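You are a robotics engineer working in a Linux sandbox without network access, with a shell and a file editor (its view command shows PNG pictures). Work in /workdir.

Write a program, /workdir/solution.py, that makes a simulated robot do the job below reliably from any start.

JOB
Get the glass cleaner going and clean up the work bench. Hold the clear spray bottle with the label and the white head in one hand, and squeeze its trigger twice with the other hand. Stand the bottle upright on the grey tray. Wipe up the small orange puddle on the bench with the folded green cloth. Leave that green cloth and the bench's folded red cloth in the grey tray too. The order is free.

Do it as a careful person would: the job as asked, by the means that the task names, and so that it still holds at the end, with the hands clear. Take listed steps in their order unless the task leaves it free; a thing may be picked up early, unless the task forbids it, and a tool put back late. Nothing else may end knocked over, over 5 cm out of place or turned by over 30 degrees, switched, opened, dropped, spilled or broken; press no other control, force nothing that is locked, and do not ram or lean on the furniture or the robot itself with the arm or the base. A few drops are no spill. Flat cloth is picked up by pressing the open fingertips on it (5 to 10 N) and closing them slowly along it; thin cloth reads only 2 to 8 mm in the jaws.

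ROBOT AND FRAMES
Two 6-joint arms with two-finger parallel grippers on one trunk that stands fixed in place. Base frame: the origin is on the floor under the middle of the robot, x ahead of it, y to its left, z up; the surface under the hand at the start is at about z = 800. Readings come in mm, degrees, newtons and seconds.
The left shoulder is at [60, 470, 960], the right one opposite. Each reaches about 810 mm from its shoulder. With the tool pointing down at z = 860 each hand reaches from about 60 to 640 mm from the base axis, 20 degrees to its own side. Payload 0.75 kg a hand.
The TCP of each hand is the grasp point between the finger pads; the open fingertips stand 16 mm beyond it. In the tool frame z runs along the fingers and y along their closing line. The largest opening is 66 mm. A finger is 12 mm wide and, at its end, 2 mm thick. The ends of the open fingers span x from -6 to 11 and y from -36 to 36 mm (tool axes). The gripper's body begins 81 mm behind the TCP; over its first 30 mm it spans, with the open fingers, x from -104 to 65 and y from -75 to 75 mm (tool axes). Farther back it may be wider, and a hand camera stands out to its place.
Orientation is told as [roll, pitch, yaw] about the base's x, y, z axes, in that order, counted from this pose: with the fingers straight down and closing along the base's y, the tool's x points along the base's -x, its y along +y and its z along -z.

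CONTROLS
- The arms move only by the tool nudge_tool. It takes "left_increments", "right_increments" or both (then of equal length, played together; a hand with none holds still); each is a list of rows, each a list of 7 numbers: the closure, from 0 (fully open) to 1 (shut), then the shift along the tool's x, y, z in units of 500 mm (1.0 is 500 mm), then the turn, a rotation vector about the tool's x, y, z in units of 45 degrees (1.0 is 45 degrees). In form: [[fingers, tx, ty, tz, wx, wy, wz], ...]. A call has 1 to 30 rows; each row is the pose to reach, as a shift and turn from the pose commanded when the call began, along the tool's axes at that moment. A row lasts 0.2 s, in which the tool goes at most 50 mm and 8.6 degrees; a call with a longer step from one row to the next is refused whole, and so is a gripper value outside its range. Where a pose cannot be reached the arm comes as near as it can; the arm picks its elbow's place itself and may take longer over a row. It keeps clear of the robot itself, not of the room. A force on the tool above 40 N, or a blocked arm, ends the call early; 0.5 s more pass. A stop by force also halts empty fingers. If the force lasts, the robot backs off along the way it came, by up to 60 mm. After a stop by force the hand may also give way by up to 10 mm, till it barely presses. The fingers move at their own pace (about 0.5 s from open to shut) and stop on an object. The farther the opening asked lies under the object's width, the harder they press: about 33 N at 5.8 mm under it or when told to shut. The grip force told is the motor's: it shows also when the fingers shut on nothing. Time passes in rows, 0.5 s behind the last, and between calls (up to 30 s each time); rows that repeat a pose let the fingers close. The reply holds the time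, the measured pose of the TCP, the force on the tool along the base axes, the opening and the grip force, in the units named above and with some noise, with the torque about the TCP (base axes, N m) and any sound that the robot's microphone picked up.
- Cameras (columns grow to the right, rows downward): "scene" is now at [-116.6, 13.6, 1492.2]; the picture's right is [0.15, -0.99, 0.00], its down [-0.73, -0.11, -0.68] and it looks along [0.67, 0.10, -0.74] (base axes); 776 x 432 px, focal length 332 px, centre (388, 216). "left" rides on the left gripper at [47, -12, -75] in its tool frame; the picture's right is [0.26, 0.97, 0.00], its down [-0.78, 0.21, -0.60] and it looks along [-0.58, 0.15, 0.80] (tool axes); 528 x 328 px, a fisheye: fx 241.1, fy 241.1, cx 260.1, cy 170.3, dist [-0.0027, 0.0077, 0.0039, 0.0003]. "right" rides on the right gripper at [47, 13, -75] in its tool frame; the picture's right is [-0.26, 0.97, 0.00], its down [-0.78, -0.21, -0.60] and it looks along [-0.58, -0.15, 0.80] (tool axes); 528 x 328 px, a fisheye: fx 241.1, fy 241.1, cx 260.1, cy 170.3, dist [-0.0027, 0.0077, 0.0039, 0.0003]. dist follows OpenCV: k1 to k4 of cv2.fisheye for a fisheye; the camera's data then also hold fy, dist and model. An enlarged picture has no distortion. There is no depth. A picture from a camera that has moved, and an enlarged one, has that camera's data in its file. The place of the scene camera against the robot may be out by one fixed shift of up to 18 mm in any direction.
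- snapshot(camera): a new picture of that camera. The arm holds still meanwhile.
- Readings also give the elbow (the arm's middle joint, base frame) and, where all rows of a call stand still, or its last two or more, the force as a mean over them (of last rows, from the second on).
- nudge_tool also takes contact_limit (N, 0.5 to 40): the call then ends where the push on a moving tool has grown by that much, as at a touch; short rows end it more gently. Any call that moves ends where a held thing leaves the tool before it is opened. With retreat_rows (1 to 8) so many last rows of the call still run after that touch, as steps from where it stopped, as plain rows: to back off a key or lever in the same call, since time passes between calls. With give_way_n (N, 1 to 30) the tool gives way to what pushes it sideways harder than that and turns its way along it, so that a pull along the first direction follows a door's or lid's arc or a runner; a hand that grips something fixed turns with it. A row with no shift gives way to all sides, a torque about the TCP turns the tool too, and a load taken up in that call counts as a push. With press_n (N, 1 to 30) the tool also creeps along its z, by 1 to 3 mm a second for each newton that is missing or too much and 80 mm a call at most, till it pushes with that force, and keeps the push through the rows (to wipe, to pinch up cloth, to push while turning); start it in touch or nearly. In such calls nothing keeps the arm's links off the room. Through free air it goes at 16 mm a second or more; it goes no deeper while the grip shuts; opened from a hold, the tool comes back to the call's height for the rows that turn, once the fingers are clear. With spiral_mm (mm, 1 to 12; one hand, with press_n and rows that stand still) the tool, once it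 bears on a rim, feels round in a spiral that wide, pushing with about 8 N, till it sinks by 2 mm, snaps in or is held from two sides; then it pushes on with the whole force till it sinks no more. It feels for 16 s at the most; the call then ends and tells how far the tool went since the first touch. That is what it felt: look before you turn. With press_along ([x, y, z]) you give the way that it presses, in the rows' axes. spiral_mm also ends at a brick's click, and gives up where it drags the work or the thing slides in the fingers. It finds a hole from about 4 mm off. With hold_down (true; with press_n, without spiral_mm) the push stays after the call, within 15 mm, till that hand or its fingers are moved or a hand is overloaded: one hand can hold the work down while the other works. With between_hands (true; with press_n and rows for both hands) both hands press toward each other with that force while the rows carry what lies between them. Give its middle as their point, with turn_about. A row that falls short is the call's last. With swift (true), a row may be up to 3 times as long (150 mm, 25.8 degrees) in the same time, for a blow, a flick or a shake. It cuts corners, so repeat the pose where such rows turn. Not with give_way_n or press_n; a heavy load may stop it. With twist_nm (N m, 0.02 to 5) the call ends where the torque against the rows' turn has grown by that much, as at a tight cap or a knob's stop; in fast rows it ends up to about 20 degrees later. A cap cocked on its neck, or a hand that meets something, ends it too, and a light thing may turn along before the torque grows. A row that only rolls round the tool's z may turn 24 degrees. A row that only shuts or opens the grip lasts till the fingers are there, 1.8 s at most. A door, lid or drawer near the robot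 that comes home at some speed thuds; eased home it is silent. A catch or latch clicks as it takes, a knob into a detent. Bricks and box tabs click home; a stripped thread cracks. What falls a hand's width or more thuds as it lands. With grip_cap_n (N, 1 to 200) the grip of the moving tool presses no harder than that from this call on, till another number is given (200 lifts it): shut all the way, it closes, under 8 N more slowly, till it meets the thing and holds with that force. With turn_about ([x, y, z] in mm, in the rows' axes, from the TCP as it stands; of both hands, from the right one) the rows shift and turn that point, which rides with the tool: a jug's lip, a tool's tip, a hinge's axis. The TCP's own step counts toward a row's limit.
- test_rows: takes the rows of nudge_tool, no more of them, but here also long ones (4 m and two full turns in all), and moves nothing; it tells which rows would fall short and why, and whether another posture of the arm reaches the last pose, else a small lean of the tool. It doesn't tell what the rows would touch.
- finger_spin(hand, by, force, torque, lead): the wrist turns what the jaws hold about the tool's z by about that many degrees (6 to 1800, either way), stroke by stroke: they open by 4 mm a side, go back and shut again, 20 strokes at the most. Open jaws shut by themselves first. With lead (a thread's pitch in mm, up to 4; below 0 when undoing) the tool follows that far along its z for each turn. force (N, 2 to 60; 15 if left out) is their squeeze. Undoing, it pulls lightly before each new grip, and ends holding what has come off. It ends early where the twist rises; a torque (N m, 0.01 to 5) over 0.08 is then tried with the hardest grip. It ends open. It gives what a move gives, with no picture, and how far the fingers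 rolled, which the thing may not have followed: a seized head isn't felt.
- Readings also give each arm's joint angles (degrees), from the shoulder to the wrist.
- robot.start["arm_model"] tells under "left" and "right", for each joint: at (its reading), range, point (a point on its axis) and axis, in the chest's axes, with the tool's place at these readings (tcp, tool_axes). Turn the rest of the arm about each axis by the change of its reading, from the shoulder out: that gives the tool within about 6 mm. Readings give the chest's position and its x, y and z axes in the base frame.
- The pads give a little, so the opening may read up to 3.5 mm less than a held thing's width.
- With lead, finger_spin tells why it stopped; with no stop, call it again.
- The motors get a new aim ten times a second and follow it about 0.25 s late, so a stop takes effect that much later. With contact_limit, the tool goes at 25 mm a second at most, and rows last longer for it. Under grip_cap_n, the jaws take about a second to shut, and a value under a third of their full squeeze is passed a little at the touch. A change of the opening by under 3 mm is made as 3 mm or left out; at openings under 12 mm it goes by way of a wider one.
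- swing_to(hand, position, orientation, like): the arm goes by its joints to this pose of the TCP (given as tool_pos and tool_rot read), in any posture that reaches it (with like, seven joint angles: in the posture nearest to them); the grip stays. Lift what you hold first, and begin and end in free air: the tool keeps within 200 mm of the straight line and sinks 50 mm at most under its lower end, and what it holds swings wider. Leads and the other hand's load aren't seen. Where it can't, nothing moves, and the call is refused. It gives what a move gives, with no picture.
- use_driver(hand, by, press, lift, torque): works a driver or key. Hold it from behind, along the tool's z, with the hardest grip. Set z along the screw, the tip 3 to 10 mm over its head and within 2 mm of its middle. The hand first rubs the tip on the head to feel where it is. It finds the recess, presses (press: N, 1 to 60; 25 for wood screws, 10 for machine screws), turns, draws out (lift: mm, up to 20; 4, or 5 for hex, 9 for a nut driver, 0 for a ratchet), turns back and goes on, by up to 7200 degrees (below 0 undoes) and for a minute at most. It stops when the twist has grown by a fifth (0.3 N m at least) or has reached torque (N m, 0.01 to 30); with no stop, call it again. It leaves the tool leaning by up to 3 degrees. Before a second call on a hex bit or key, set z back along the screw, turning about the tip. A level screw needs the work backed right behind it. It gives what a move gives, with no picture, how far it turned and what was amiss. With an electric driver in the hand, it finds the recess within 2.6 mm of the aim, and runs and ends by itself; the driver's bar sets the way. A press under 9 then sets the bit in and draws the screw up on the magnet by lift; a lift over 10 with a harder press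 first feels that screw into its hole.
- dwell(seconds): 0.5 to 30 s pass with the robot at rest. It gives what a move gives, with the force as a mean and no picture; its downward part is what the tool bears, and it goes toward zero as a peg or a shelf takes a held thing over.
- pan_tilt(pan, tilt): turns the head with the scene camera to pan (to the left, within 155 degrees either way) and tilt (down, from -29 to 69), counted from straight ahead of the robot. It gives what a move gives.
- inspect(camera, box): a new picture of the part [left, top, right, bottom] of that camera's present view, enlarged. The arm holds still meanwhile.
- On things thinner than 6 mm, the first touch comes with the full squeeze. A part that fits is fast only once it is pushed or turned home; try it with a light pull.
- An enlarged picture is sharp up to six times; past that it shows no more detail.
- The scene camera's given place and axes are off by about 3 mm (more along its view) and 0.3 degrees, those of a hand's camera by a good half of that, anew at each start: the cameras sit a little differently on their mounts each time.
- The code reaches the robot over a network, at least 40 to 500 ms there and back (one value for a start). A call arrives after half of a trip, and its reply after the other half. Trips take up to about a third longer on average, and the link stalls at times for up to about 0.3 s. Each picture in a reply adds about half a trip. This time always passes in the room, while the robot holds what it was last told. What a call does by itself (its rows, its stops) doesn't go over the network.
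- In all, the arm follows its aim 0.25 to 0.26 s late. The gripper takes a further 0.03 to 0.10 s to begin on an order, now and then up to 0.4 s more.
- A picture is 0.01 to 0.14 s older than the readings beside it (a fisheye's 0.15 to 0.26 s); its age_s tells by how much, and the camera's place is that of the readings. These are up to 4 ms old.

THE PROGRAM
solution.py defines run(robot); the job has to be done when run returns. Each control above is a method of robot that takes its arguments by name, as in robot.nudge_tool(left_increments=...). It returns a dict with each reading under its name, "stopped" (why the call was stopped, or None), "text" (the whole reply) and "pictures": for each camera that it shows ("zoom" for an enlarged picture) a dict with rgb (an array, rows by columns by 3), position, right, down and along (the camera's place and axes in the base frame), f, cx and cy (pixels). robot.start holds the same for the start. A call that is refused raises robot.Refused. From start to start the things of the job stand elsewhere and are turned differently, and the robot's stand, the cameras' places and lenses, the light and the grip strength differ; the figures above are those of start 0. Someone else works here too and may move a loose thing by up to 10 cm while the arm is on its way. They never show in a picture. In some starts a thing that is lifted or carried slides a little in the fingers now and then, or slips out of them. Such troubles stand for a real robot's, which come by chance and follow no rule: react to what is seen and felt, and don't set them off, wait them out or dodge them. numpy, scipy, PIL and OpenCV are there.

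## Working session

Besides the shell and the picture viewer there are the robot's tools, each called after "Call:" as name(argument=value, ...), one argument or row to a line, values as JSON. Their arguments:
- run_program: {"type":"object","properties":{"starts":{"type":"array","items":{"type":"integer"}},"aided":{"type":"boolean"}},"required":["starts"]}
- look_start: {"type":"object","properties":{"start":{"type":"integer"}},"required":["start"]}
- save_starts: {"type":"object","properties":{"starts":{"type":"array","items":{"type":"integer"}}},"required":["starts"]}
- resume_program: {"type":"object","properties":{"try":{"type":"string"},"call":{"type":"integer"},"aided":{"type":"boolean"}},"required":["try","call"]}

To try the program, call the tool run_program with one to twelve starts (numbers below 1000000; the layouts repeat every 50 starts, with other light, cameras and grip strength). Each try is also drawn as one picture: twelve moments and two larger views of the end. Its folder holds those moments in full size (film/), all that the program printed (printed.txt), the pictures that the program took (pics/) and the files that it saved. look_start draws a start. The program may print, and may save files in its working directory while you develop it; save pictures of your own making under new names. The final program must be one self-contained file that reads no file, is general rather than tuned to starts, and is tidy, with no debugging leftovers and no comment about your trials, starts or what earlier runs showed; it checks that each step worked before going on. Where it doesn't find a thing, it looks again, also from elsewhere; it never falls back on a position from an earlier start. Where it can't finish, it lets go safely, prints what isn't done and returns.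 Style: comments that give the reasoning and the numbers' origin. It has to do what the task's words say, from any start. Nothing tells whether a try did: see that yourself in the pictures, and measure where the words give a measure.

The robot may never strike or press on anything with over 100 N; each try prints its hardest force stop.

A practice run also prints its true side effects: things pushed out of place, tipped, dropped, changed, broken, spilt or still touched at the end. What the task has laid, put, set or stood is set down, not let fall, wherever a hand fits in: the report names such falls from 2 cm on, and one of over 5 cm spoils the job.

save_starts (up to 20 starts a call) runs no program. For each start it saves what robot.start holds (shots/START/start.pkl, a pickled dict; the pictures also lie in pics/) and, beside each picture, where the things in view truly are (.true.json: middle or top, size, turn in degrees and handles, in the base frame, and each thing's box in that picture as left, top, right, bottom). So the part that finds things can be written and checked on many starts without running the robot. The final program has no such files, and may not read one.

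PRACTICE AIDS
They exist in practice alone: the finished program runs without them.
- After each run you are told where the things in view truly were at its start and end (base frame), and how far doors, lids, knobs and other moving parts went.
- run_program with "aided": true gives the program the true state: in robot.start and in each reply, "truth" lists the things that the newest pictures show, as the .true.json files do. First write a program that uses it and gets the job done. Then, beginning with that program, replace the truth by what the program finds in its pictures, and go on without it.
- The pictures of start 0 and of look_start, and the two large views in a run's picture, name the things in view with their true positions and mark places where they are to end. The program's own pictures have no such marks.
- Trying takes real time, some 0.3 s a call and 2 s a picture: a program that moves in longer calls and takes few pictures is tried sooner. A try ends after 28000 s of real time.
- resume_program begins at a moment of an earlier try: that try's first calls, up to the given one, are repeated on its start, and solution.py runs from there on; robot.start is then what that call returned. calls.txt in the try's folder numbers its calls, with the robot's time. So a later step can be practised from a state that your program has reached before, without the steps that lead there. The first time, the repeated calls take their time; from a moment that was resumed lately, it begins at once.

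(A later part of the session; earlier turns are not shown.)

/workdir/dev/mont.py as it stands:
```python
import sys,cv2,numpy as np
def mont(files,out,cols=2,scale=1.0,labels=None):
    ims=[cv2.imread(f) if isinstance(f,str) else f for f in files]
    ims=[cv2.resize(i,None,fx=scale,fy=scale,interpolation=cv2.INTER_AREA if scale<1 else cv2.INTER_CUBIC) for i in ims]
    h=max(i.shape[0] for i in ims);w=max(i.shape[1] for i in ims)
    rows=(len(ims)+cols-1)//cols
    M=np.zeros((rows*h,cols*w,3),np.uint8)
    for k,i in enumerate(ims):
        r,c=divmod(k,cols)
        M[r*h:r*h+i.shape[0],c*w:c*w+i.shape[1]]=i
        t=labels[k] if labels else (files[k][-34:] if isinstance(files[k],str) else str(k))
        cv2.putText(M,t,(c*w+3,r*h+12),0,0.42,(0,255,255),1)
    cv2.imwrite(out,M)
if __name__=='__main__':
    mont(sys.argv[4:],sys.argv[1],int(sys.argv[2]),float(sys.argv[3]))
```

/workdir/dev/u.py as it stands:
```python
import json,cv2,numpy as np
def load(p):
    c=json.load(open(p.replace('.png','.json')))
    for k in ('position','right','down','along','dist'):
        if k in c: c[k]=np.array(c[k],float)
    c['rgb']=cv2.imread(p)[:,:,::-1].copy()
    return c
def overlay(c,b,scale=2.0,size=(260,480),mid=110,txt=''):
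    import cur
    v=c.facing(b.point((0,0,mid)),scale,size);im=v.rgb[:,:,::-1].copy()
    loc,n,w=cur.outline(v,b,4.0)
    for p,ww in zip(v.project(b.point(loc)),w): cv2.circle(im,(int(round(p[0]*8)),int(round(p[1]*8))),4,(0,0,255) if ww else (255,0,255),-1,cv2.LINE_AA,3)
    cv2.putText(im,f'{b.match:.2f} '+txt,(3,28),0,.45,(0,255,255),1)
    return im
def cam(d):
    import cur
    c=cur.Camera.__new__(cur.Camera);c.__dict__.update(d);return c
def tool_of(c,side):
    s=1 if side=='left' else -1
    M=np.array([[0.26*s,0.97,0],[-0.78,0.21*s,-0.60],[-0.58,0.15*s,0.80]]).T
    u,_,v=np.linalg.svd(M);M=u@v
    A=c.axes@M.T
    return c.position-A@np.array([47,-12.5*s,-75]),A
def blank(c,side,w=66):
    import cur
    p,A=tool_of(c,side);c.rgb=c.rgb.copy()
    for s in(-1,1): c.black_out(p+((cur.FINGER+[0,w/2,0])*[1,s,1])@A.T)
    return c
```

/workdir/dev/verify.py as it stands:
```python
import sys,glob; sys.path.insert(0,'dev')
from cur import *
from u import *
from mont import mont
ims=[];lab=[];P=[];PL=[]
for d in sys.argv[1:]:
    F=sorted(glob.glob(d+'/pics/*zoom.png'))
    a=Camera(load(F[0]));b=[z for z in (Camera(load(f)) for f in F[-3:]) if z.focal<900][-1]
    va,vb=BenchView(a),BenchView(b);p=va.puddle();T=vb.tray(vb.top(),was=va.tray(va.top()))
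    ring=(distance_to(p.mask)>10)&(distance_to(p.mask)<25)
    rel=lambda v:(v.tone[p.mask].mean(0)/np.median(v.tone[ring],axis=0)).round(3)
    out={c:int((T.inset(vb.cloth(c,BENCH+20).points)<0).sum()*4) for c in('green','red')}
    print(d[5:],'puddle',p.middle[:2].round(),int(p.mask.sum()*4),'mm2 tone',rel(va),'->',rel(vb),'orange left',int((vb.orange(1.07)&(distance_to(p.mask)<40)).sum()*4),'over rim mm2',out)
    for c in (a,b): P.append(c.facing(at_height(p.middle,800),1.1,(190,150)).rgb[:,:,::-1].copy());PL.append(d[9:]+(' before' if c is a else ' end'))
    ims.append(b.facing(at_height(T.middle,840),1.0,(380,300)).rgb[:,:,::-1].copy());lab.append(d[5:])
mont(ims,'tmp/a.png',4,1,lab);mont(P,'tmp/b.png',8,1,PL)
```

Call:
run_program(
  starts=[301,306,311,315,317,318,323,308,334,339,347,389],
)

```text
start 301: the program ran to its end; ended at 260 s after 167 calls; force stops 0; side effects: none; picture: runs/019_start301/film.png
truly, at the start (base frame, mm): labelled spray bottle middle [480.0, -50.0, 882.0], turned -90.0 degrees; labelled spray trigger middle [480.0, -25.0, 974.0], turned to -0.0 degrees (shut 0.0, open 22.0); tray middle [347.0, 148.0, 808.0], turned -94.0 degrees; cleaning cloth middle [504.0, -203.0, 809.0], its own corners [[445.0, -104.0, 802.0], [444.0, -120.0, 807.0], [429.0, -119.0, 810.0], [454.0, -108.0, 816.0]], 29% lying open; cleaning cloth middle [569.0, 69.0, 806.0], its own corners [[516.0, 141.0, 802.0], [512.0, 130.0, 802.0], [512.0, 132.0, 806.0], [521.0, 139.0, 807.0]], 27% lying open; labelled spray head middle [480.0, -44.0, 906.0], turned -90.0 degrees; top right drawer middle [440.0, -635.0, 667.0], slid to 0.0 (shut 0.0, open 400.0); worn scouring pad middle [640.0, -785.0, 805.0]; cleaning cloth middle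 [642.0, -562.0, 802.0], its own corners [[482.0, -418.0, 801.0], [497.0, -700.0, 801.0], [784.0, -696.0, 804.0], [770.0, -414.0, 801.0]], 100% lying open
truly, at the end (base frame, mm): labelled spray bottle middle [276.0, 68.0, 886.0], turned -91.0 degrees; labelled spray trigger middle [277.0, 93.0, 978.0], turned to -0.0 degrees (shut 0.0, open 22.0); tray middle [347.0, 148.0, 808.0], turned -94.0 degrees; cleaning cloth middle [377.0, 163.0, 821.0], its own corners [[356.0, 184.0, 821.0], [324.0, 243.0, 817.0], [314.0, 249.0, 820.0], [341.0, 258.0, 825.0]], 26% lying open; cleaning cloth middle [317.0, 217.0, 814.0], its own corners [[272.0, 277.0, 814.0], [269.0, 273.0, 815.0], [270.0, 284.0, 824.0], [280.0, 288.0, 821.0]], 25% lying open; labelled spray head middle [276.0, 74.0, 910.0], turned -91.0 degrees
truly, parts that move: labelled spray trigger turns from 0 (shut) to 22 (open) degrees: -0 at the start, -0 to 22 on the way, -0 at the end; top right drawer slides from 0 (shut) to 400 (open) mm: 0 at the start, 0 to 0 on the way, 0 at the end; hand wash bottle pump slides from 0 (shut) to 13 (open) mm: -0 at the start, -0 to -0 on the way, -0 at the end; right cupboard door turns from 0 (shut) to 95 (open) degrees: 0 at the start, 0 to 0 on the way, 0 at the end; left cupboard door turns from 0 (shut) to 95 (open) degrees: 0 at the start, 0 to 0 on the way, 0 at the end; top left drawer slides from 0 (shut) to 400 (open) mm: 0 at the start, 0 to 0 on the way, 0 at the end
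All steps are done.

start 306: the program ran to its end; ended at 282 s after 186 calls; force stops 0; side effects: none; picture: runs/019_start306/film.png
truly, at the start (base frame, mm): labelled spray bottle middle [480.0, 100.0, 882.0], turned -90.0 degrees; tray middle [308.0, 243.0, 808.0], turned 90.0 degrees; cleaning cloth middle [504.0, -53.0, 809.0], its own corners [[445.0, 46.0, 802.0], [444.0, 30.0, 807.0], [429.0, 31.0, 810.0], [454.0, 42.0, 816.0]], 29% lying open; cleaning cloth middle [569.0, 219.0, 806.0], its own corners [[516.0, 291.0, 802.0], [512.0, 280.0, 802.0], [512.0, 282.0, 806.0], [521.0, 289.0, 807.0]], 27% lying open; labelled spray head middle [480.0, 106.0, 906.0], turned -90.0 degrees; top left drawer middle [440.0, 485.0, 667.0], slid to 0.0 (shut 0.0, open 400.0); squeegee middle [640.0, 590.0, 812.0], turned -2.0 degrees
truly, at the end (base frame, mm): labelled spray bottle middle [252.0, 162.0, 886.0], turned -88.0 degrees; labelled spray trigger middle [251.0, 187.0, 978.0], turned to -0.0 degrees (shut 0.0, open 22.0); tray middle [308.0, 243.0, 808.0], turned 90.0 degrees; cleaning cloth middle [330.0, 262.0, 830.0], its own corners [[306.0, 277.0, 815.0], [290.0, 304.0, 814.0], [275.0, 312.0, 816.0], [292.0, 347.0, 815.0]], 21% lying open; cleaning cloth middle [283.0, 261.0, 810.0], its own corners [[220.0, 320.0, 806.0], [218.0, 313.0, 808.0], [218.0, 315.0, 811.0], [231.0, 327.0, 810.0]], 27% lying open; labelled spray head middle [252.0, 168.0, 910.0], turned -88.0 degrees
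truly, parts that move: top left drawer slides from 0 (shut) to 400 (open) mm: 0 at the start, 0 to 0 on the way, 0 at the end; labelled spray trigger turns from 0 (shut) to 22 (open) degrees: -0 at the start, -0 to 22 on the way, -0 at the end; hand wash bottle pump slides from 0 (shut) to 13 (open) mm: -0 at the start, -0 to -0 on the way, -0 at the end; right cupboard door turns from 0 (shut) to 95 (open) degrees: 0 at the start, 0 to 0 on the way, 0 at the end; left cupboard door turns from 0 (shut) to 95 (open) degrees: 0 at the start, 0 to 0 on the way, 0 at the end; top right drawer slides from 0 (shut) to 400 (open) mm: 0 at the start, 0 to 0 on the way, 0 at the end
squeezing the trigger twice: the right hand does not see the bottle
All steps are done.

start 311: the program ran to its end; ended at 262 s after 173 calls; force stops 0; side effects: none; picture: runs/019_start311/film.png
truly, at the start (base frame, mm): labelled spray bottle middle [480.0, -50.0, 882.0], turned -90.0 degrees; labelled spray trigger middle [480.0, -25.0, 974.0], turned to -0.0 degrees (shut 0.0, open 22.0); tray middle [333.0, 119.0, 808.0], turned -1.0 degrees; cleaning cloth middle [504.0, -203.0, 809.0], its own corners [[445.0, -104.0, 802.0], [444.0, -120.0, 807.0], [429.0, -119.0, 810.0], [454.0, -108.0, 816.0]], 29% lying open; cleaning cloth middle [569.0, 69.0, 806.0], its own corners [[516.0, 141.0, 802.0], [512.0, 130.0, 802.0], [512.0, 132.0, 806.0], [521.0, 139.0, 807.0]], 27% lying open; labelled spray head middle [480.0, -44.0, 906.0], turned -90.0 degrees; top left drawer middle [440.0, 335.0, 667.0], slid to 0.0 (shut 0.0, open 400.0)
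truly, at the end (base frame, mm): labelled spray bottle middle [242.0, 58.0, 886.0], turned -90.0 degrees; labelled spray trigger middle [241.0, 83.0, 978.0], turned to -0.0 degrees (shut 0.0, open 22.0); tray middle [333.0, 119.0, 808.0], turned -1.0 degrees; cleaning cloth middle [367.0, 117.0, 821.0], its own corners [[334.0, 158.0, 814.0], [307.0, 188.0, 816.0], [296.0, 191.0, 820.0], [322.0, 207.0, 830.0]], 25% lying open; cleaning cloth middle [290.0, 146.0, 810.0], its own corners [[235.0, 214.0, 808.0], [234.0, 207.0, 808.0], [235.0, 210.0, 811.0], [250.0, 221.0, 817.0]], 26% lying open
truly, parts that move: labelled spray trigger turns from 0 (shut) to 22 (open) degrees: -0 at the start, -0 to 22 on the way, -0 at the end; top left drawer slides from 0 (shut) to 400 (open) mm: 0 at the start, 0 to 0 on the way, 0 at the end; hand wash bottle pump slides from 0 (shut) to 13 (open) mm: -0 at the start, -0 to -0 on the way, -0 at the end; right cupboard door turns from 0 (shut) to 95 (open) degrees: 0 at the start, 0 to 0 on the way, 0 at the end; left cupboard door turns from 0 (shut) to 95 (open) degrees: 0 at the start, 0 to 0 on the way, 0 at the end; top right drawer slides from 0 (shut) to 400 (open) mm: 0 at the start, 0 to 0 on the way, 0 at the end
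All steps are done.

start 315: the program ran to its end; ended at 288 s after 199 calls; force stops 0; side effects: none; picture: runs/019_start315/film.png
truly, at the start (base frame, mm): labelled spray bottle middle [480.0, 50.0, 882.0], turned -90.0 degrees; labelled spray trigger middle [480.0, 75.0, 974.0], turned to -0.0 degrees (shut 0.0, open 22.0); tray middle [372.0, 264.0, 808.0], turned 86.0 degrees; cleaning cloth middle [504.0, -103.0, 809.0], its own corners [[445.0, -4.0, 802.0], [444.0, -20.0, 807.0], [429.0, -19.0, 810.0], [454.0, -8.0, 816.0]], 29% lying open; cleaning cloth middle [569.0, 169.0, 806.0], its own corners [[516.0, 241.0, 802.0], [512.0, 230.0, 802.0], [512.0, 232.0, 806.0], [521.0, 239.0, 807.0]], 27% lying open; labelled spray head middle [480.0, 56.0, 906.0], turned -90.0 degrees; top left drawer middle [440.0, 435.0, 667.0], slid to 0.0 (shut 0.0, open 400.0); squeegee middle [640.0, 540.0, 812.0], turned -2.0 degrees
truly, at the end (base frame, mm): labelled spray bottle middle [290.0, 189.0, 886.0], turned -90.0 degrees; labelled spray trigger middle [290.0, 214.0, 978.0], turned to -0.0 degrees (shut 0.0, open 22.0); tray middle [358.0, 267.0, 808.0], turned 86.0 degrees; cleaning cloth middle [379.0, 277.0, 815.0], its own corners [[320.0, 305.0, 806.0], [317.0, 356.0, 809.0], [306.0, 360.0, 814.0], [335.0, 372.0, 814.0]], 27% lying open; cleaning cloth middle [334.0, 291.0, 835.0], its own corners [[356.0, 357.0, 827.0], [333.0, 348.0, 832.0], [292.0, 358.0, 806.0], [316.0, 369.0, 825.0]], 20% lying open; labelled spray head middle [290.0, 195.0, 910.0], turned -90.0 degrees
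truly, parts that move: labelled spray trigger turns from 0 (shut) to 22 (open) degrees: -0 at the start, -0 to 22 on the way, -0 at the end; top left drawer slides from 0 (shut) to 400 (open) mm: 0 at the start, 0 to 0 on the way, 0 at the end; hand wash bottle pump slides from 0 (shut) to 13 (open) mm: -0 at the start, -0 to -0 on the way, -0 at the end; right cupboard door turns from 0 (shut) to 95 (open) degrees: 0 at the start, 0 to 0 on the way, 0 at the end; left cupboard door turns from 0 (shut) to 95 (open) degrees: 0 at the start, 0 to 0 on the way, 0 at the end; top right drawer slides from 0 (shut) to 400 (open) mm: 0 at the start, 0 to 0 on the way, 0 at the end
All steps are done.

start 317: the program ran to its end; ended at 262 s after 165 calls; force stops 0; side effects: none; picture: runs/019_start317/film.png
truly, at the start (base frame, mm): labelled spray bottle middle [480.0, 50.0, 882.0], turned -90.0 degrees; labelled spray trigger middle [480.0, 75.0, 974.0], turned to -0.0 degrees (shut 0.0, open 22.0); tray middle [327.0, 256.0, 808.0], turned -176.0 degrees; cleaning cloth middle [504.0, -103.0, 809.0], its own corners [[445.0, -4.0, 802.0], [444.0, -20.0, 807.0], [429.0, -19.0, 810.0], [454.0, -8.0, 816.0]], 29% lying open; cleaning cloth middle [569.0, 169.0, 806.0], its own corners [[516.0, 241.0, 802.0], [512.0, 230.0, 802.0], [512.0, 232.0, 806.0], [521.0, 239.0, 807.0]], 27% lying open; labelled spray head middle [480.0, 56.0, 906.0], turned -90.0 degrees
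truly, at the end (base frame, mm): labelled spray bottle middle [253.0, 201.0, 886.0], turned -84.0 degrees; labelled spray trigger middle [250.0, 226.0, 978.0], turned to -0.0 degrees (shut 0.0, open 22.0); tray middle [327.0, 256.0, 808.0], turned -176.0 degrees; cleaning cloth middle [377.0, 253.0, 818.0], its own corners [[345.0, 304.0, 816.0], [310.0, 322.0, 829.0], [297.0, 326.0, 834.0], [320.0, 341.0, 835.0]], 26% lying open; cleaning cloth middle [287.0, 294.0, 811.0], its own corners [[248.0, 365.0, 831.0], [239.0, 357.0, 824.0], [239.0, 358.0, 830.0], [250.0, 363.0, 836.0]], 26% lying open; labelled spray head middle [252.0, 207.0, 910.0], turned -84.0 degrees
truly, parts that move: labelled spray trigger turns from 0 (shut) to 22 (open) degrees: -0 at the start, -0 to 22 on the way, -0 at the end; hand wash bottle pump slides from 0 (shut) to 13 (open) mm: -0 at the start, -0 to -0 on the way, -0 at the end; right cupboard door turns from 0 (shut) to 95 (open) degrees: 0 at the start, 0 to 0 on the way, 0 at the end; left cupboard door turns from 0 (shut) to 95 (open) degrees: 0 at the start, 0 to 0 on the way, 0 at the end; top right drawer slides from 0 (shut) to 400 (open) mm: 0 at the start, 0 to 0 on the way, 0 at the end; top left drawer slides from 0 (shut) to 400 (open) mm: 0 at the start, 0 to 0 on the way, 0 at the end
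All steps are done.

start 318: the program ran to its end; ended at 263 s after 172 calls; force stops 0; side effects: none; picture: runs/019_start318/film.png
truly, at the start (base frame, mm): labelled spray bottle middle [480.0, -50.0, 882.0], turned -90.0 degrees; labelled spray trigger middle [480.0, -25.0, 974.0], turned to -0.0 degrees (shut 0.0, open 22.0); tray middle [345.0, 184.0, 808.0], turned 79.0 degrees; cleaning cloth middle [504.0, -203.0, 809.0], its own corners [[445.0, -104.0, 802.0], [444.0, -120.0, 807.0], [429.0, -119.0, 810.0], [454.0, -108.0, 816.0]], 29% lying open; cleaning cloth middle [569.0, 69.0, 806.0], its own corners [[516.0, 141.0, 802.0], [512.0, 130.0, 802.0], [512.0, 132.0, 806.0], [521.0, 139.0, 807.0]], 27% lying open; labelled spray head middle [480.0, -44.0, 906.0], turned -90.0 degrees; top left drawer middle [440.0, 335.0, 667.0], slid to 0.0 (shut 0.0, open 400.0); squeegee middle [640.0, 440.0, 812.0], turned -2.0 degrees
truly, at the end (base frame, mm): labelled spray bottle middle [269.0, 110.0, 886.0], turned -88.0 degrees; labelled spray trigger middle [268.0, 135.0, 978.0], turned to -0.0 degrees (shut 0.0, open 22.0); tray middle [345.0, 184.0, 808.0], turned 79.0 degrees; cleaning cloth middle [379.0, 188.0, 822.0], its own corners [[353.0, 241.0, 815.0], [337.0, 272.0, 823.0], [326.0, 279.0, 827.0], [352.0, 287.0, 836.0]], 25% lying open; cleaning cloth middle [310.0, 222.0, 813.0], its own corners [[268.0, 287.0, 810.0], [267.0, 288.0, 813.0], [266.0, 290.0, 816.0], [273.0, 296.0, 815.0]], 24% lying open; labelled spray head middle [269.0, 116.0, 910.0], turned -88.0 degrees
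truly, parts that move: labelled spray trigger turns from 0 (shut) to 22 (open) degrees: -0 at the start, -0 to 22 on the way, -0 at the end; top left drawer slides from 0 (shut) to 400 (open) mm: 0 at the start, 0 to 0 on the way, 0 at the end; hand wash bottle pump slides from 0 (shut) to 13 (open) mm: -0 at the start, -0 to -0 on the way, -0 at the end; right cupboard door turns from 0 (shut) to 95 (open) degrees: 0 at the start, 0 to 0 on the way, 0 at the end; left cupboard door turns from 0 (shut) to 95 (open) degrees: 0 at the start, 0 to 0 on the way, 0 at the end; top right drawer slides from 0 (shut) to 400 (open) mm: 0 at the start, 0 to 0 on the way, 0 at the end
All steps are done.

start 323: the program ran to its end; ended at 238 s after 166 calls; force stops 0; side effects: none; picture: runs/019_start323/film.png
truly, at the start (base frame, mm): labelled spray bottle middle [480.0, 0.0, 882.0], turned -90.0 degrees; labelled spray trigger middle [480.0, 25.0, 974.0], turned to -0.0 degrees (shut 0.0, open 22.0); tray middle [313.0, 130.0, 808.0], turned 89.0 degrees; cleaning cloth middle [504.0, -153.0, 809.0], its own corners [[445.0, -54.0, 802.0], [444.0, -70.0, 807.0], [429.0, -69.0, 810.0], [454.0, -58.0, 816.0]], 29% lying open; cleaning cloth middle [569.0, 119.0, 806.0], its own corners [[516.0, 191.0, 802.0], [512.0, 180.0, 802.0], [512.0, 182.0, 806.0], [521.0, 189.0, 807.0]], 27% lying open; labelled spray head middle [480.0, 6.0, 906.0], turned -90.0 degrees
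truly, at the end (base frame, mm): labelled spray bottle middle [253.0, 49.0, 886.0], turned -82.0 degrees; labelled spray trigger middle [249.0, 74.0, 978.0], turned to -0.0 degrees (shut 0.0, open 22.0); tray middle [313.0, 130.0, 808.0], turned 89.0 degrees; cleaning cloth middle [332.0, 152.0, 823.0], its own corners [[302.0, 230.0, 812.0], [270.0, 223.0, 816.0], [260.0, 229.0, 818.0], [285.0, 244.0, 832.0]], 23% lying open; cleaning cloth middle [265.0, 160.0, 812.0], its own corners [[213.0, 226.0, 821.0], [209.0, 215.0, 823.0], [208.0, 218.0, 827.0], [218.0, 231.0, 821.0]], 25% lying open
truly, parts that move: labelled spray trigger turns from 0 (shut) to 22 (open) degrees: -0 at the start, -0 to 22 on the way, -0 at the end; hand wash bottle pump slides from 0 (shut) to 13 (open) mm: -0 at the start, -0 to -0 on the way, -0 at the end; right cupboard door turns from 0 (shut) to 95 (open) degrees: 0 at the start, 0 to 0 on the way, 0 at the end; left cupboard door turns from 0 (shut) to 95 (open) degrees: 0 at the start, 0 to 0 on the way, 0 at the end; top right drawer slides from 0 (shut) to 400 (open) mm: 0 at the start, 0 to 0 on the way, 0 at the end; top left drawer slides from 0 (shut) to 400 (open) mm: 0 at the start, 0 to 0 on the way, 0 at the end
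All steps are done.

start 308: the program ran to its end; ended at 271 s after 166 calls; force stops 0; side effects: none; picture: runs/019_start308/film.png
truly, at the start (base frame, mm): labelled spray bottle middle [480.0, -50.0, 882.0], turned -90.0 degrees; labelled spray trigger middle [480.0, -25.0, 974.0], turned to -0.0 degrees (shut 0.0, open 22.0); tray middle [333.0, 165.0, 808.0], turned 83.0 degrees; cleaning cloth middle [504.0, -203.0, 809.0], its own corners [[445.0, -104.0, 802.0], [444.0, -120.0, 807.0], [429.0, -119.0, 810.0], [454.0, -108.0, 816.0]], 29% lying open; cleaning cloth middle [569.0, 69.0, 806.0], its own corners [[516.0, 141.0, 802.0], [512.0, 130.0, 802.0], [512.0, 132.0, 806.0], [521.0, 139.0, 807.0]], 27% lying open; labelled spray head middle [480.0, -44.0, 906.0], turned -90.0 degrees
truly, at the end (base frame, mm): labelled spray bottle middle [268.0, 94.0, 886.0], turned -88.0 degrees; labelled spray trigger middle [267.0, 119.0, 978.0], turned to -0.0 degrees (shut 0.0, open 22.0); tray middle [333.0, 165.0, 808.0], turned 83.0 degrees; cleaning cloth middle [363.0, 182.0, 825.0], its own corners [[354.0, 263.0, 812.0], [362.0, 255.0, 813.0], [323.0, 264.0, 816.0], [336.0, 281.0, 833.0]], 23% lying open; cleaning cloth middle [296.0, 217.0, 815.0], its own corners [[252.0, 266.0, 809.0], [249.0, 266.0, 813.0], [247.0, 265.0, 815.0], [240.0, 271.0, 834.0]], 24% lying open; labelled spray head middle [267.0, 100.0, 910.0], turned -88.0 degrees
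truly, parts that move: labelled spray trigger turns from 0 (shut) to 22 (open) degrees: -0 at the start, -0 to 22 on the way, -0 at the end; hand wash bottle pump slides from 0 (shut) to 13 (open) mm: -0 at the start, -0 to -0 on the way, -0 at the end; right cupboard door turns from 0 (shut) to 95 (open) degrees: 0 at the start, 0 to 0 on the way, 0 at the end; left cupboard door turns from 0 (shut) to 95 (open) degrees: 0 at the start, 0 to 0 on the way, 0 at the end; top right drawer slides from 0 (shut) to 400 (open) mm: 0 at the start, 0 to 0 on the way, 0 at the end; top left drawer slides from 0 (shut) to 400 (open) mm: 0 at the start, 0 to 0 on the way, 0 at the end
All steps are done.

start 334: the program ran to its end; ended at 246 s after 170 calls; force stops 0; side effects: none; picture: runs/019_start334/film.png
truly, at the start (base frame, mm): labelled spray bottle middle [530.0, -100.0, 882.0], turned -90.0 degrees; labelled spray trigger middle [530.0, -75.0, 974.0], turned to -0.0 degrees (shut 0.0, open 22.0); tray middle [392.0, 107.0, 808.0], turned -17.0 degrees; cleaning cloth middle [554.0, -253.0, 809.0], its own corners [[495.0, -154.0, 802.0], [494.0, -170.0, 807.0], [479.0, -169.0, 810.0], [504.0, -158.0, 816.0]], 29% lying open; cleaning cloth middle [619.0, 19.0, 806.0], its own corners [[566.0, 91.0, 802.0], [562.0, 80.0, 802.0], [562.0, 82.0, 806.0], [571.0, 89.0, 807.0]], 27% lying open; labelled spray head middle [530.0, -94.0, 906.0], turned -90.0 degrees
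truly, at the end (base frame, mm): labelled spray bottle middle [308.0, 82.0, 886.0], turned -89.0 degrees; labelled spray trigger middle [308.0, 107.0, 978.0], turned to -0.0 degrees (shut 0.0, open 22.0); tray middle [392.0, 107.0, 808.0], turned -17.0 degrees; cleaning cloth middle [427.0, 101.0, 818.0], its own corners [[403.0, 194.0, 842.0], [409.0, 187.0, 835.0], [393.0, 200.0, 846.0], [416.0, 197.0, 855.0]], 27% lying open; cleaning cloth middle [358.0, 185.0, 820.0], its own corners [[314.0, 227.0, 805.0], [306.0, 227.0, 810.0], [308.0, 230.0, 810.0], [314.0, 229.0, 808.0]], 20% lying open; labelled spray head middle [308.0, 88.0, 910.0], turned -89.0 degrees
truly, parts that move: labelled spray trigger turns from 0 (shut) to 22 (open) degrees: -0 at the start, -0 to 22 on the way, -0 at the end; hand wash bottle pump slides from 0 (shut) to 13 (open) mm: -0 at the start, -0 to -0 on the way, -0 at the end; right cupboard door turns from 0 (shut) to 95 (open) degrees: 0 at the start, 0 to 0 on the way, 0 at the end; left cupboard door turns from 0 (shut) to 95 (open) degrees: 0 at the start, 0 to 0 on the way, 0 at the end; top right drawer slides from 0 (shut) to 400 (open) mm: 0 at the start, 0 to 0 on the way, 0 at the end; top left drawer slides from 0 (shut) to 400 (open) mm: 0 at the start, 0 to 0 on the way, 0 at the end; middle left drawer slides from 0 (shut) to 400 (open) mm: 0 at the start, 0 to 0 on the way, 0 at the end
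All steps are done.

start 339: the program ran to its end; ended at 316 s after 210 calls; force stops 0; side effects: none; picture: runs/019_start339/film.png
truly, at the start (base frame, mm): labelled spray bottle middle [480.0, -50.0, 882.0], turned -90.0 degrees; labelled spray trigger middle [480.0, -25.0, 974.0], turned to -0.0 degrees (shut 0.0, open 22.0); tray middle [322.0, 49.0, 808.0], turned 85.0 degrees; cleaning cloth middle [504.0, -203.0, 809.0], its own corners [[445.0, -104.0, 802.0], [444.0, -120.0, 807.0], [429.0, -119.0, 810.0], [454.0, -108.0, 816.0]], 29% lying open; cleaning cloth middle [569.0, 69.0, 806.0], its own corners [[516.0, 141.0, 802.0], [512.0, 130.0, 802.0], [512.0, 132.0, 806.0], [521.0, 139.0, 807.0]], 27% lying open; labelled spray head middle [480.0, -44.0, 906.0], turned -90.0 degrees; top left drawer middle [440.0, 335.0, 667.0], slid to 0.0 (shut 0.0, open 400.0)
truly, at the end (base frame, mm): labelled spray bottle middle [266.0, -12.0, 886.0], turned -89.0 degrees; labelled spray trigger middle [266.0, 13.0, 978.0], turned to -0.0 degrees (shut 0.0, open 22.0); tray middle [322.0, 49.0, 808.0], turned 85.0 degrees; cleaning cloth middle [373.0, 83.0, 821.0], its own corners [[355.0, 169.0, 816.0], [357.0, 161.0, 811.0], [314.0, 170.0, 811.0], [333.0, 177.0, 820.0]], 25% lying open; cleaning cloth middle [294.0, 88.0, 824.0], its own corners [[247.0, 154.0, 815.0], [247.0, 147.0, 817.0], [246.0, 150.0, 821.0], [249.0, 152.0, 826.0]], 21% lying open
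truly, parts that move: labelled spray trigger turns from 0 (shut) to 22 (open) degrees: -0 at the start, -0 to 22 on the way, -0 at the end; top left drawer slides from 0 (shut) to 400 (open) mm: 0 at the start, 0 to 0 on the way, 0 at the end; hand wash bottle pump slides from 0 (shut) to 13 (open) mm: -0 at the start, -0 to -0 on the way, -0 at the end; right cupboard door turns from 0 (shut) to 95 (open) degrees: 0 at the start, 0 to 0 on the way, 0 at the end; left cupboard door turns from 0 (shut) to 95 (open) degrees: 0 at the start, 0 to 0 on the way, 0 at the end; top right drawer slides from 0 (shut) to 400 (open) mm: 0 at the start, 0 to 0 on the way, 0 at the end
All steps are done.

start 347: the program ran to its end; ended at 258 s after 163 calls; force stops 0; side effects: none; picture: runs/019_start347/film.png
truly, at the start (base frame, mm): labelled spray bottle middle [530.0, -100.0, 882.0], turned -90.0 degrees; labelled spray trigger middle [530.0, -75.0, 974.0], turned to -0.0 degrees (shut 0.0, open 22.0); tray middle [391.0, 106.0, 808.0], turned -160.0 degrees; cleaning cloth middle [554.0, -253.0, 809.0], its own corners [[495.0, -154.0, 802.0], [494.0, -170.0, 807.0], [479.0, -169.0, 810.0], [504.0, -158.0, 816.0]], 29% lying open; cleaning cloth middle [619.0, 19.0, 806.0], its own corners [[566.0, 91.0, 802.0], [562.0, 80.0, 802.0], [562.0, 82.0, 806.0], [571.0, 89.0, 807.0]], 27% lying open; labelled spray head middle [530.0, -94.0, 906.0], turned -90.0 degrees; top left drawer middle [490.0, 285.0, 667.0], slid to 0.0 (shut 0.0, open 400.0)
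truly, at the end (base frame, mm): labelled spray bottle middle [331.0, 28.0, 886.0], turned -97.0 degrees; labelled spray trigger middle [334.0, 53.0, 978.0], turned to -0.0 degrees (shut 0.0, open 22.0); tray middle [391.0, 106.0, 808.0], turned -160.0 degrees; cleaning cloth middle [412.0, 111.0, 829.0], its own corners [[375.0, 181.0, 816.0], [379.0, 163.0, 818.0], [352.0, 160.0, 825.0], [339.0, 178.0, 848.0]], 21% lying open; cleaning cloth middle [367.0, 128.0, 815.0], its own corners [[298.0, 95.0, 811.0], [293.0, 123.0, 820.0], [287.0, 127.0, 836.0], [290.0, 136.0, 831.0]], 22% lying open
truly, parts that move: labelled spray trigger turns from 0 (shut) to 22 (open) degrees: -0 at the start, -0 to 22 on the way, -0 at the end; top left drawer slides from 0 (shut) to 400 (open) mm: 0 at the start, 0 to 0 on the way, 0 at the end; hand wash bottle pump slides from 0 (shut) to 13 (open) mm: -0 at the start, -0 to -0 on the way, -0 at the end; right cupboard door turns from 0 (shut) to 95 (open) degrees: 0 at the start, 0 to 0 on the way, 0 at the end; left cupboard door turns from 0 (shut) to 95 (open) degrees: 0 at the start, 0 to 0 on the way, 0 at the end; top right drawer slides from 0 (shut) to 400 (open) mm: 0 at the start, 0 to 0 on the way, 0 at the end; middle left drawer slides from 0 (shut) to 400 (open) mm: 0 at the start, 0 to 0 on the way, 0 at the end
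All steps are done.

start 389: the program ran to its end; ended at 285 s after 178 calls; force stops 0; side effects: none; picture: runs/019_start389/film.png
truly, at the start (base frame, mm): labelled spray bottle middle [480.0, -50.0, 882.0], turned -90.0 degrees; labelled spray trigger middle [480.0, -25.0, 974.0], turned to -0.0 degrees (shut 0.0, open 22.0); tray middle [322.0, 49.0, 808.0], turned 85.0 degrees; cleaning cloth middle [504.0, -203.0, 809.0], its own corners [[445.0, -104.0, 802.0], [444.0, -120.0, 807.0], [429.0, -119.0, 810.0], [454.0, -108.0, 816.0]], 29% lying open; cleaning cloth middle [569.0, 69.0, 806.0], its own corners [[516.0, 141.0, 802.0], [512.0, 130.0, 802.0], [512.0, 132.0, 806.0], [521.0, 139.0, 807.0]], 27% lying open; labelled spray head middle [480.0, -44.0, 906.0], turned -90.0 degrees; top left drawer middle [440.0, 335.0, 667.0], slid to 0.0 (shut 0.0, open 400.0)
truly, at the end (base frame, mm): labelled spray bottle middle [266.0, -18.0, 886.0], turned -89.0 degrees; labelled spray trigger middle [265.0, 7.0, 978.0], turned to -0.0 degrees (shut 0.0, open 22.0); tray middle [322.0, 49.0, 808.0], turned 85.0 degrees; cleaning cloth middle [374.0, 76.0, 823.0], its own corners [[359.0, 162.0, 806.0], [362.0, 151.0, 810.0], [354.0, 167.0, 814.0], [343.0, 169.0, 818.0]], 22% lying open; cleaning cloth middle [287.0, 87.0, 817.0], its own corners [[247.0, 141.0, 805.0], [235.0, 137.0, 809.0], [233.0, 140.0, 813.0], [236.0, 145.0, 822.0]], 22% lying open
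truly, parts that move: labelled spray trigger turns from 0 (shut) to 22 (open) degrees: -0 at the start, -0 to 22 on the way, -0 at the end; top left drawer slides from 0 (shut) to 400 (open) mm: 0 at the start, 0 to 0 on the way, 0 at the end; hand wash bottle pump slides from 0 (shut) to 13 (open) mm: -0 at the start, -0 to -0 on the way, -0 at the end; right cupboard door turns from 0 (shut) to 95 (open) degrees: 0 at the start, 0 to 0 on the way, 0 at the end; left cupboard door turns from 0 (shut) to 95 (open) degrees: 0 at the start, 0 to 0 on the way, 0 at the end; top right drawer slides from 0 (shut) to 400 (open) mm: 0 at the start, 0 to 0 on the way, 0 at the end
All steps are done.
```

```bash
cd /workdir && cp -r src tmp/src_019 && python3 dev/verify.py runs/019_*; for d in runs/019_*; do echo $d $(ls $d/pics/*scene.png | wc -l); done
```

```text
019_start301 puddle [ 337. -143.] 2460 mm2 tone [0.9   0.708 0.521] -> [0.999 0.998 0.998] orange left 0 over rim mm2 {'green': 0, 'red': 40}
019_start306 puddle [346.  -1.] 2552 mm2 tone [0.914 0.711 0.516] -> [0.976 0.978 0.972] orange left 0 over rim mm2 {'green': 0, 'red': 0}
019_start308 puddle [ 346. -147.] 2468 mm2 tone [0.902 0.707 0.517] -> [0.997 0.997 0.996] orange left 0 over rim mm2 {'green': 0, 'red': 0}
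019_start311 puddle [ 343. -149.] 2500 mm2 tone [0.895 0.703 0.514] -> [0.998 0.997 0.997] orange left 0 over rim mm2 {'green': 0, 'red': 0}
019_start315 puddle [344. -47.] 2496 mm2 tone [0.908 0.712 0.525] -> [1.006 1.006 1.006] orange left 0 over rim mm2 {'green': 0, 'red': 0}
019_start317 puddle [349. -52.] 2492 mm2 tone [0.905 0.707 0.52 ] -> [1.005 1.005 1.004] orange left 0 over rim mm2 {'green': 0, 'red': 424}
019_start318 puddle [ 333. -149.] 2384 mm2 tone [0.901 0.716 0.521] -> [0.999 0.999 0.998] orange left 0 over rim mm2 {'green': 0, 'red': 0}
019_start323 puddle [ 336. -100.] 2368 mm2 tone [0.903 0.718 0.524] -> [0.999 0.998 0.996] orange left 0 over rim mm2 {'green': 0, 'red': 0}
019_start334 puddle [ 387. -198.] 2440 mm2 tone [0.901 0.712 0.523] -> [0.998 0.998 0.998] orange left 0 over rim mm2 {'green': 32, 'red': 540}
019_start339 puddle [ 339. -145.] 1952 mm2 tone [0.887 0.72  0.557] -> [1.    0.999 0.998] orange left 0 over rim mm2 {'green': 1332, 'red': 0}
019_start347 puddle [ 385. -199.] 2304 mm2 tone [0.903 0.72  0.526] -> [0.998 0.997 0.997] orange left 0 over rim mm2 {'green': 0, 'red': 0}
019_start389 puddle [ 336. -145.] 1920 mm2 tone [0.889 0.724 0.556] -> [0.999 0.998 0.997] orange left 0 over rim mm2 {'green': 288, 'red': 0}
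runs/019_start301 6
runs/019_start306 7
runs/019_start308 6
runs/019_start311 6
runs/019_start315 7
runs/019_start317 6
runs/019_start318 6
runs/019_start323 6
runs/019_start334 6
runs/019_start339 7
runs/019_start347 6
runs/019_start389 6
```

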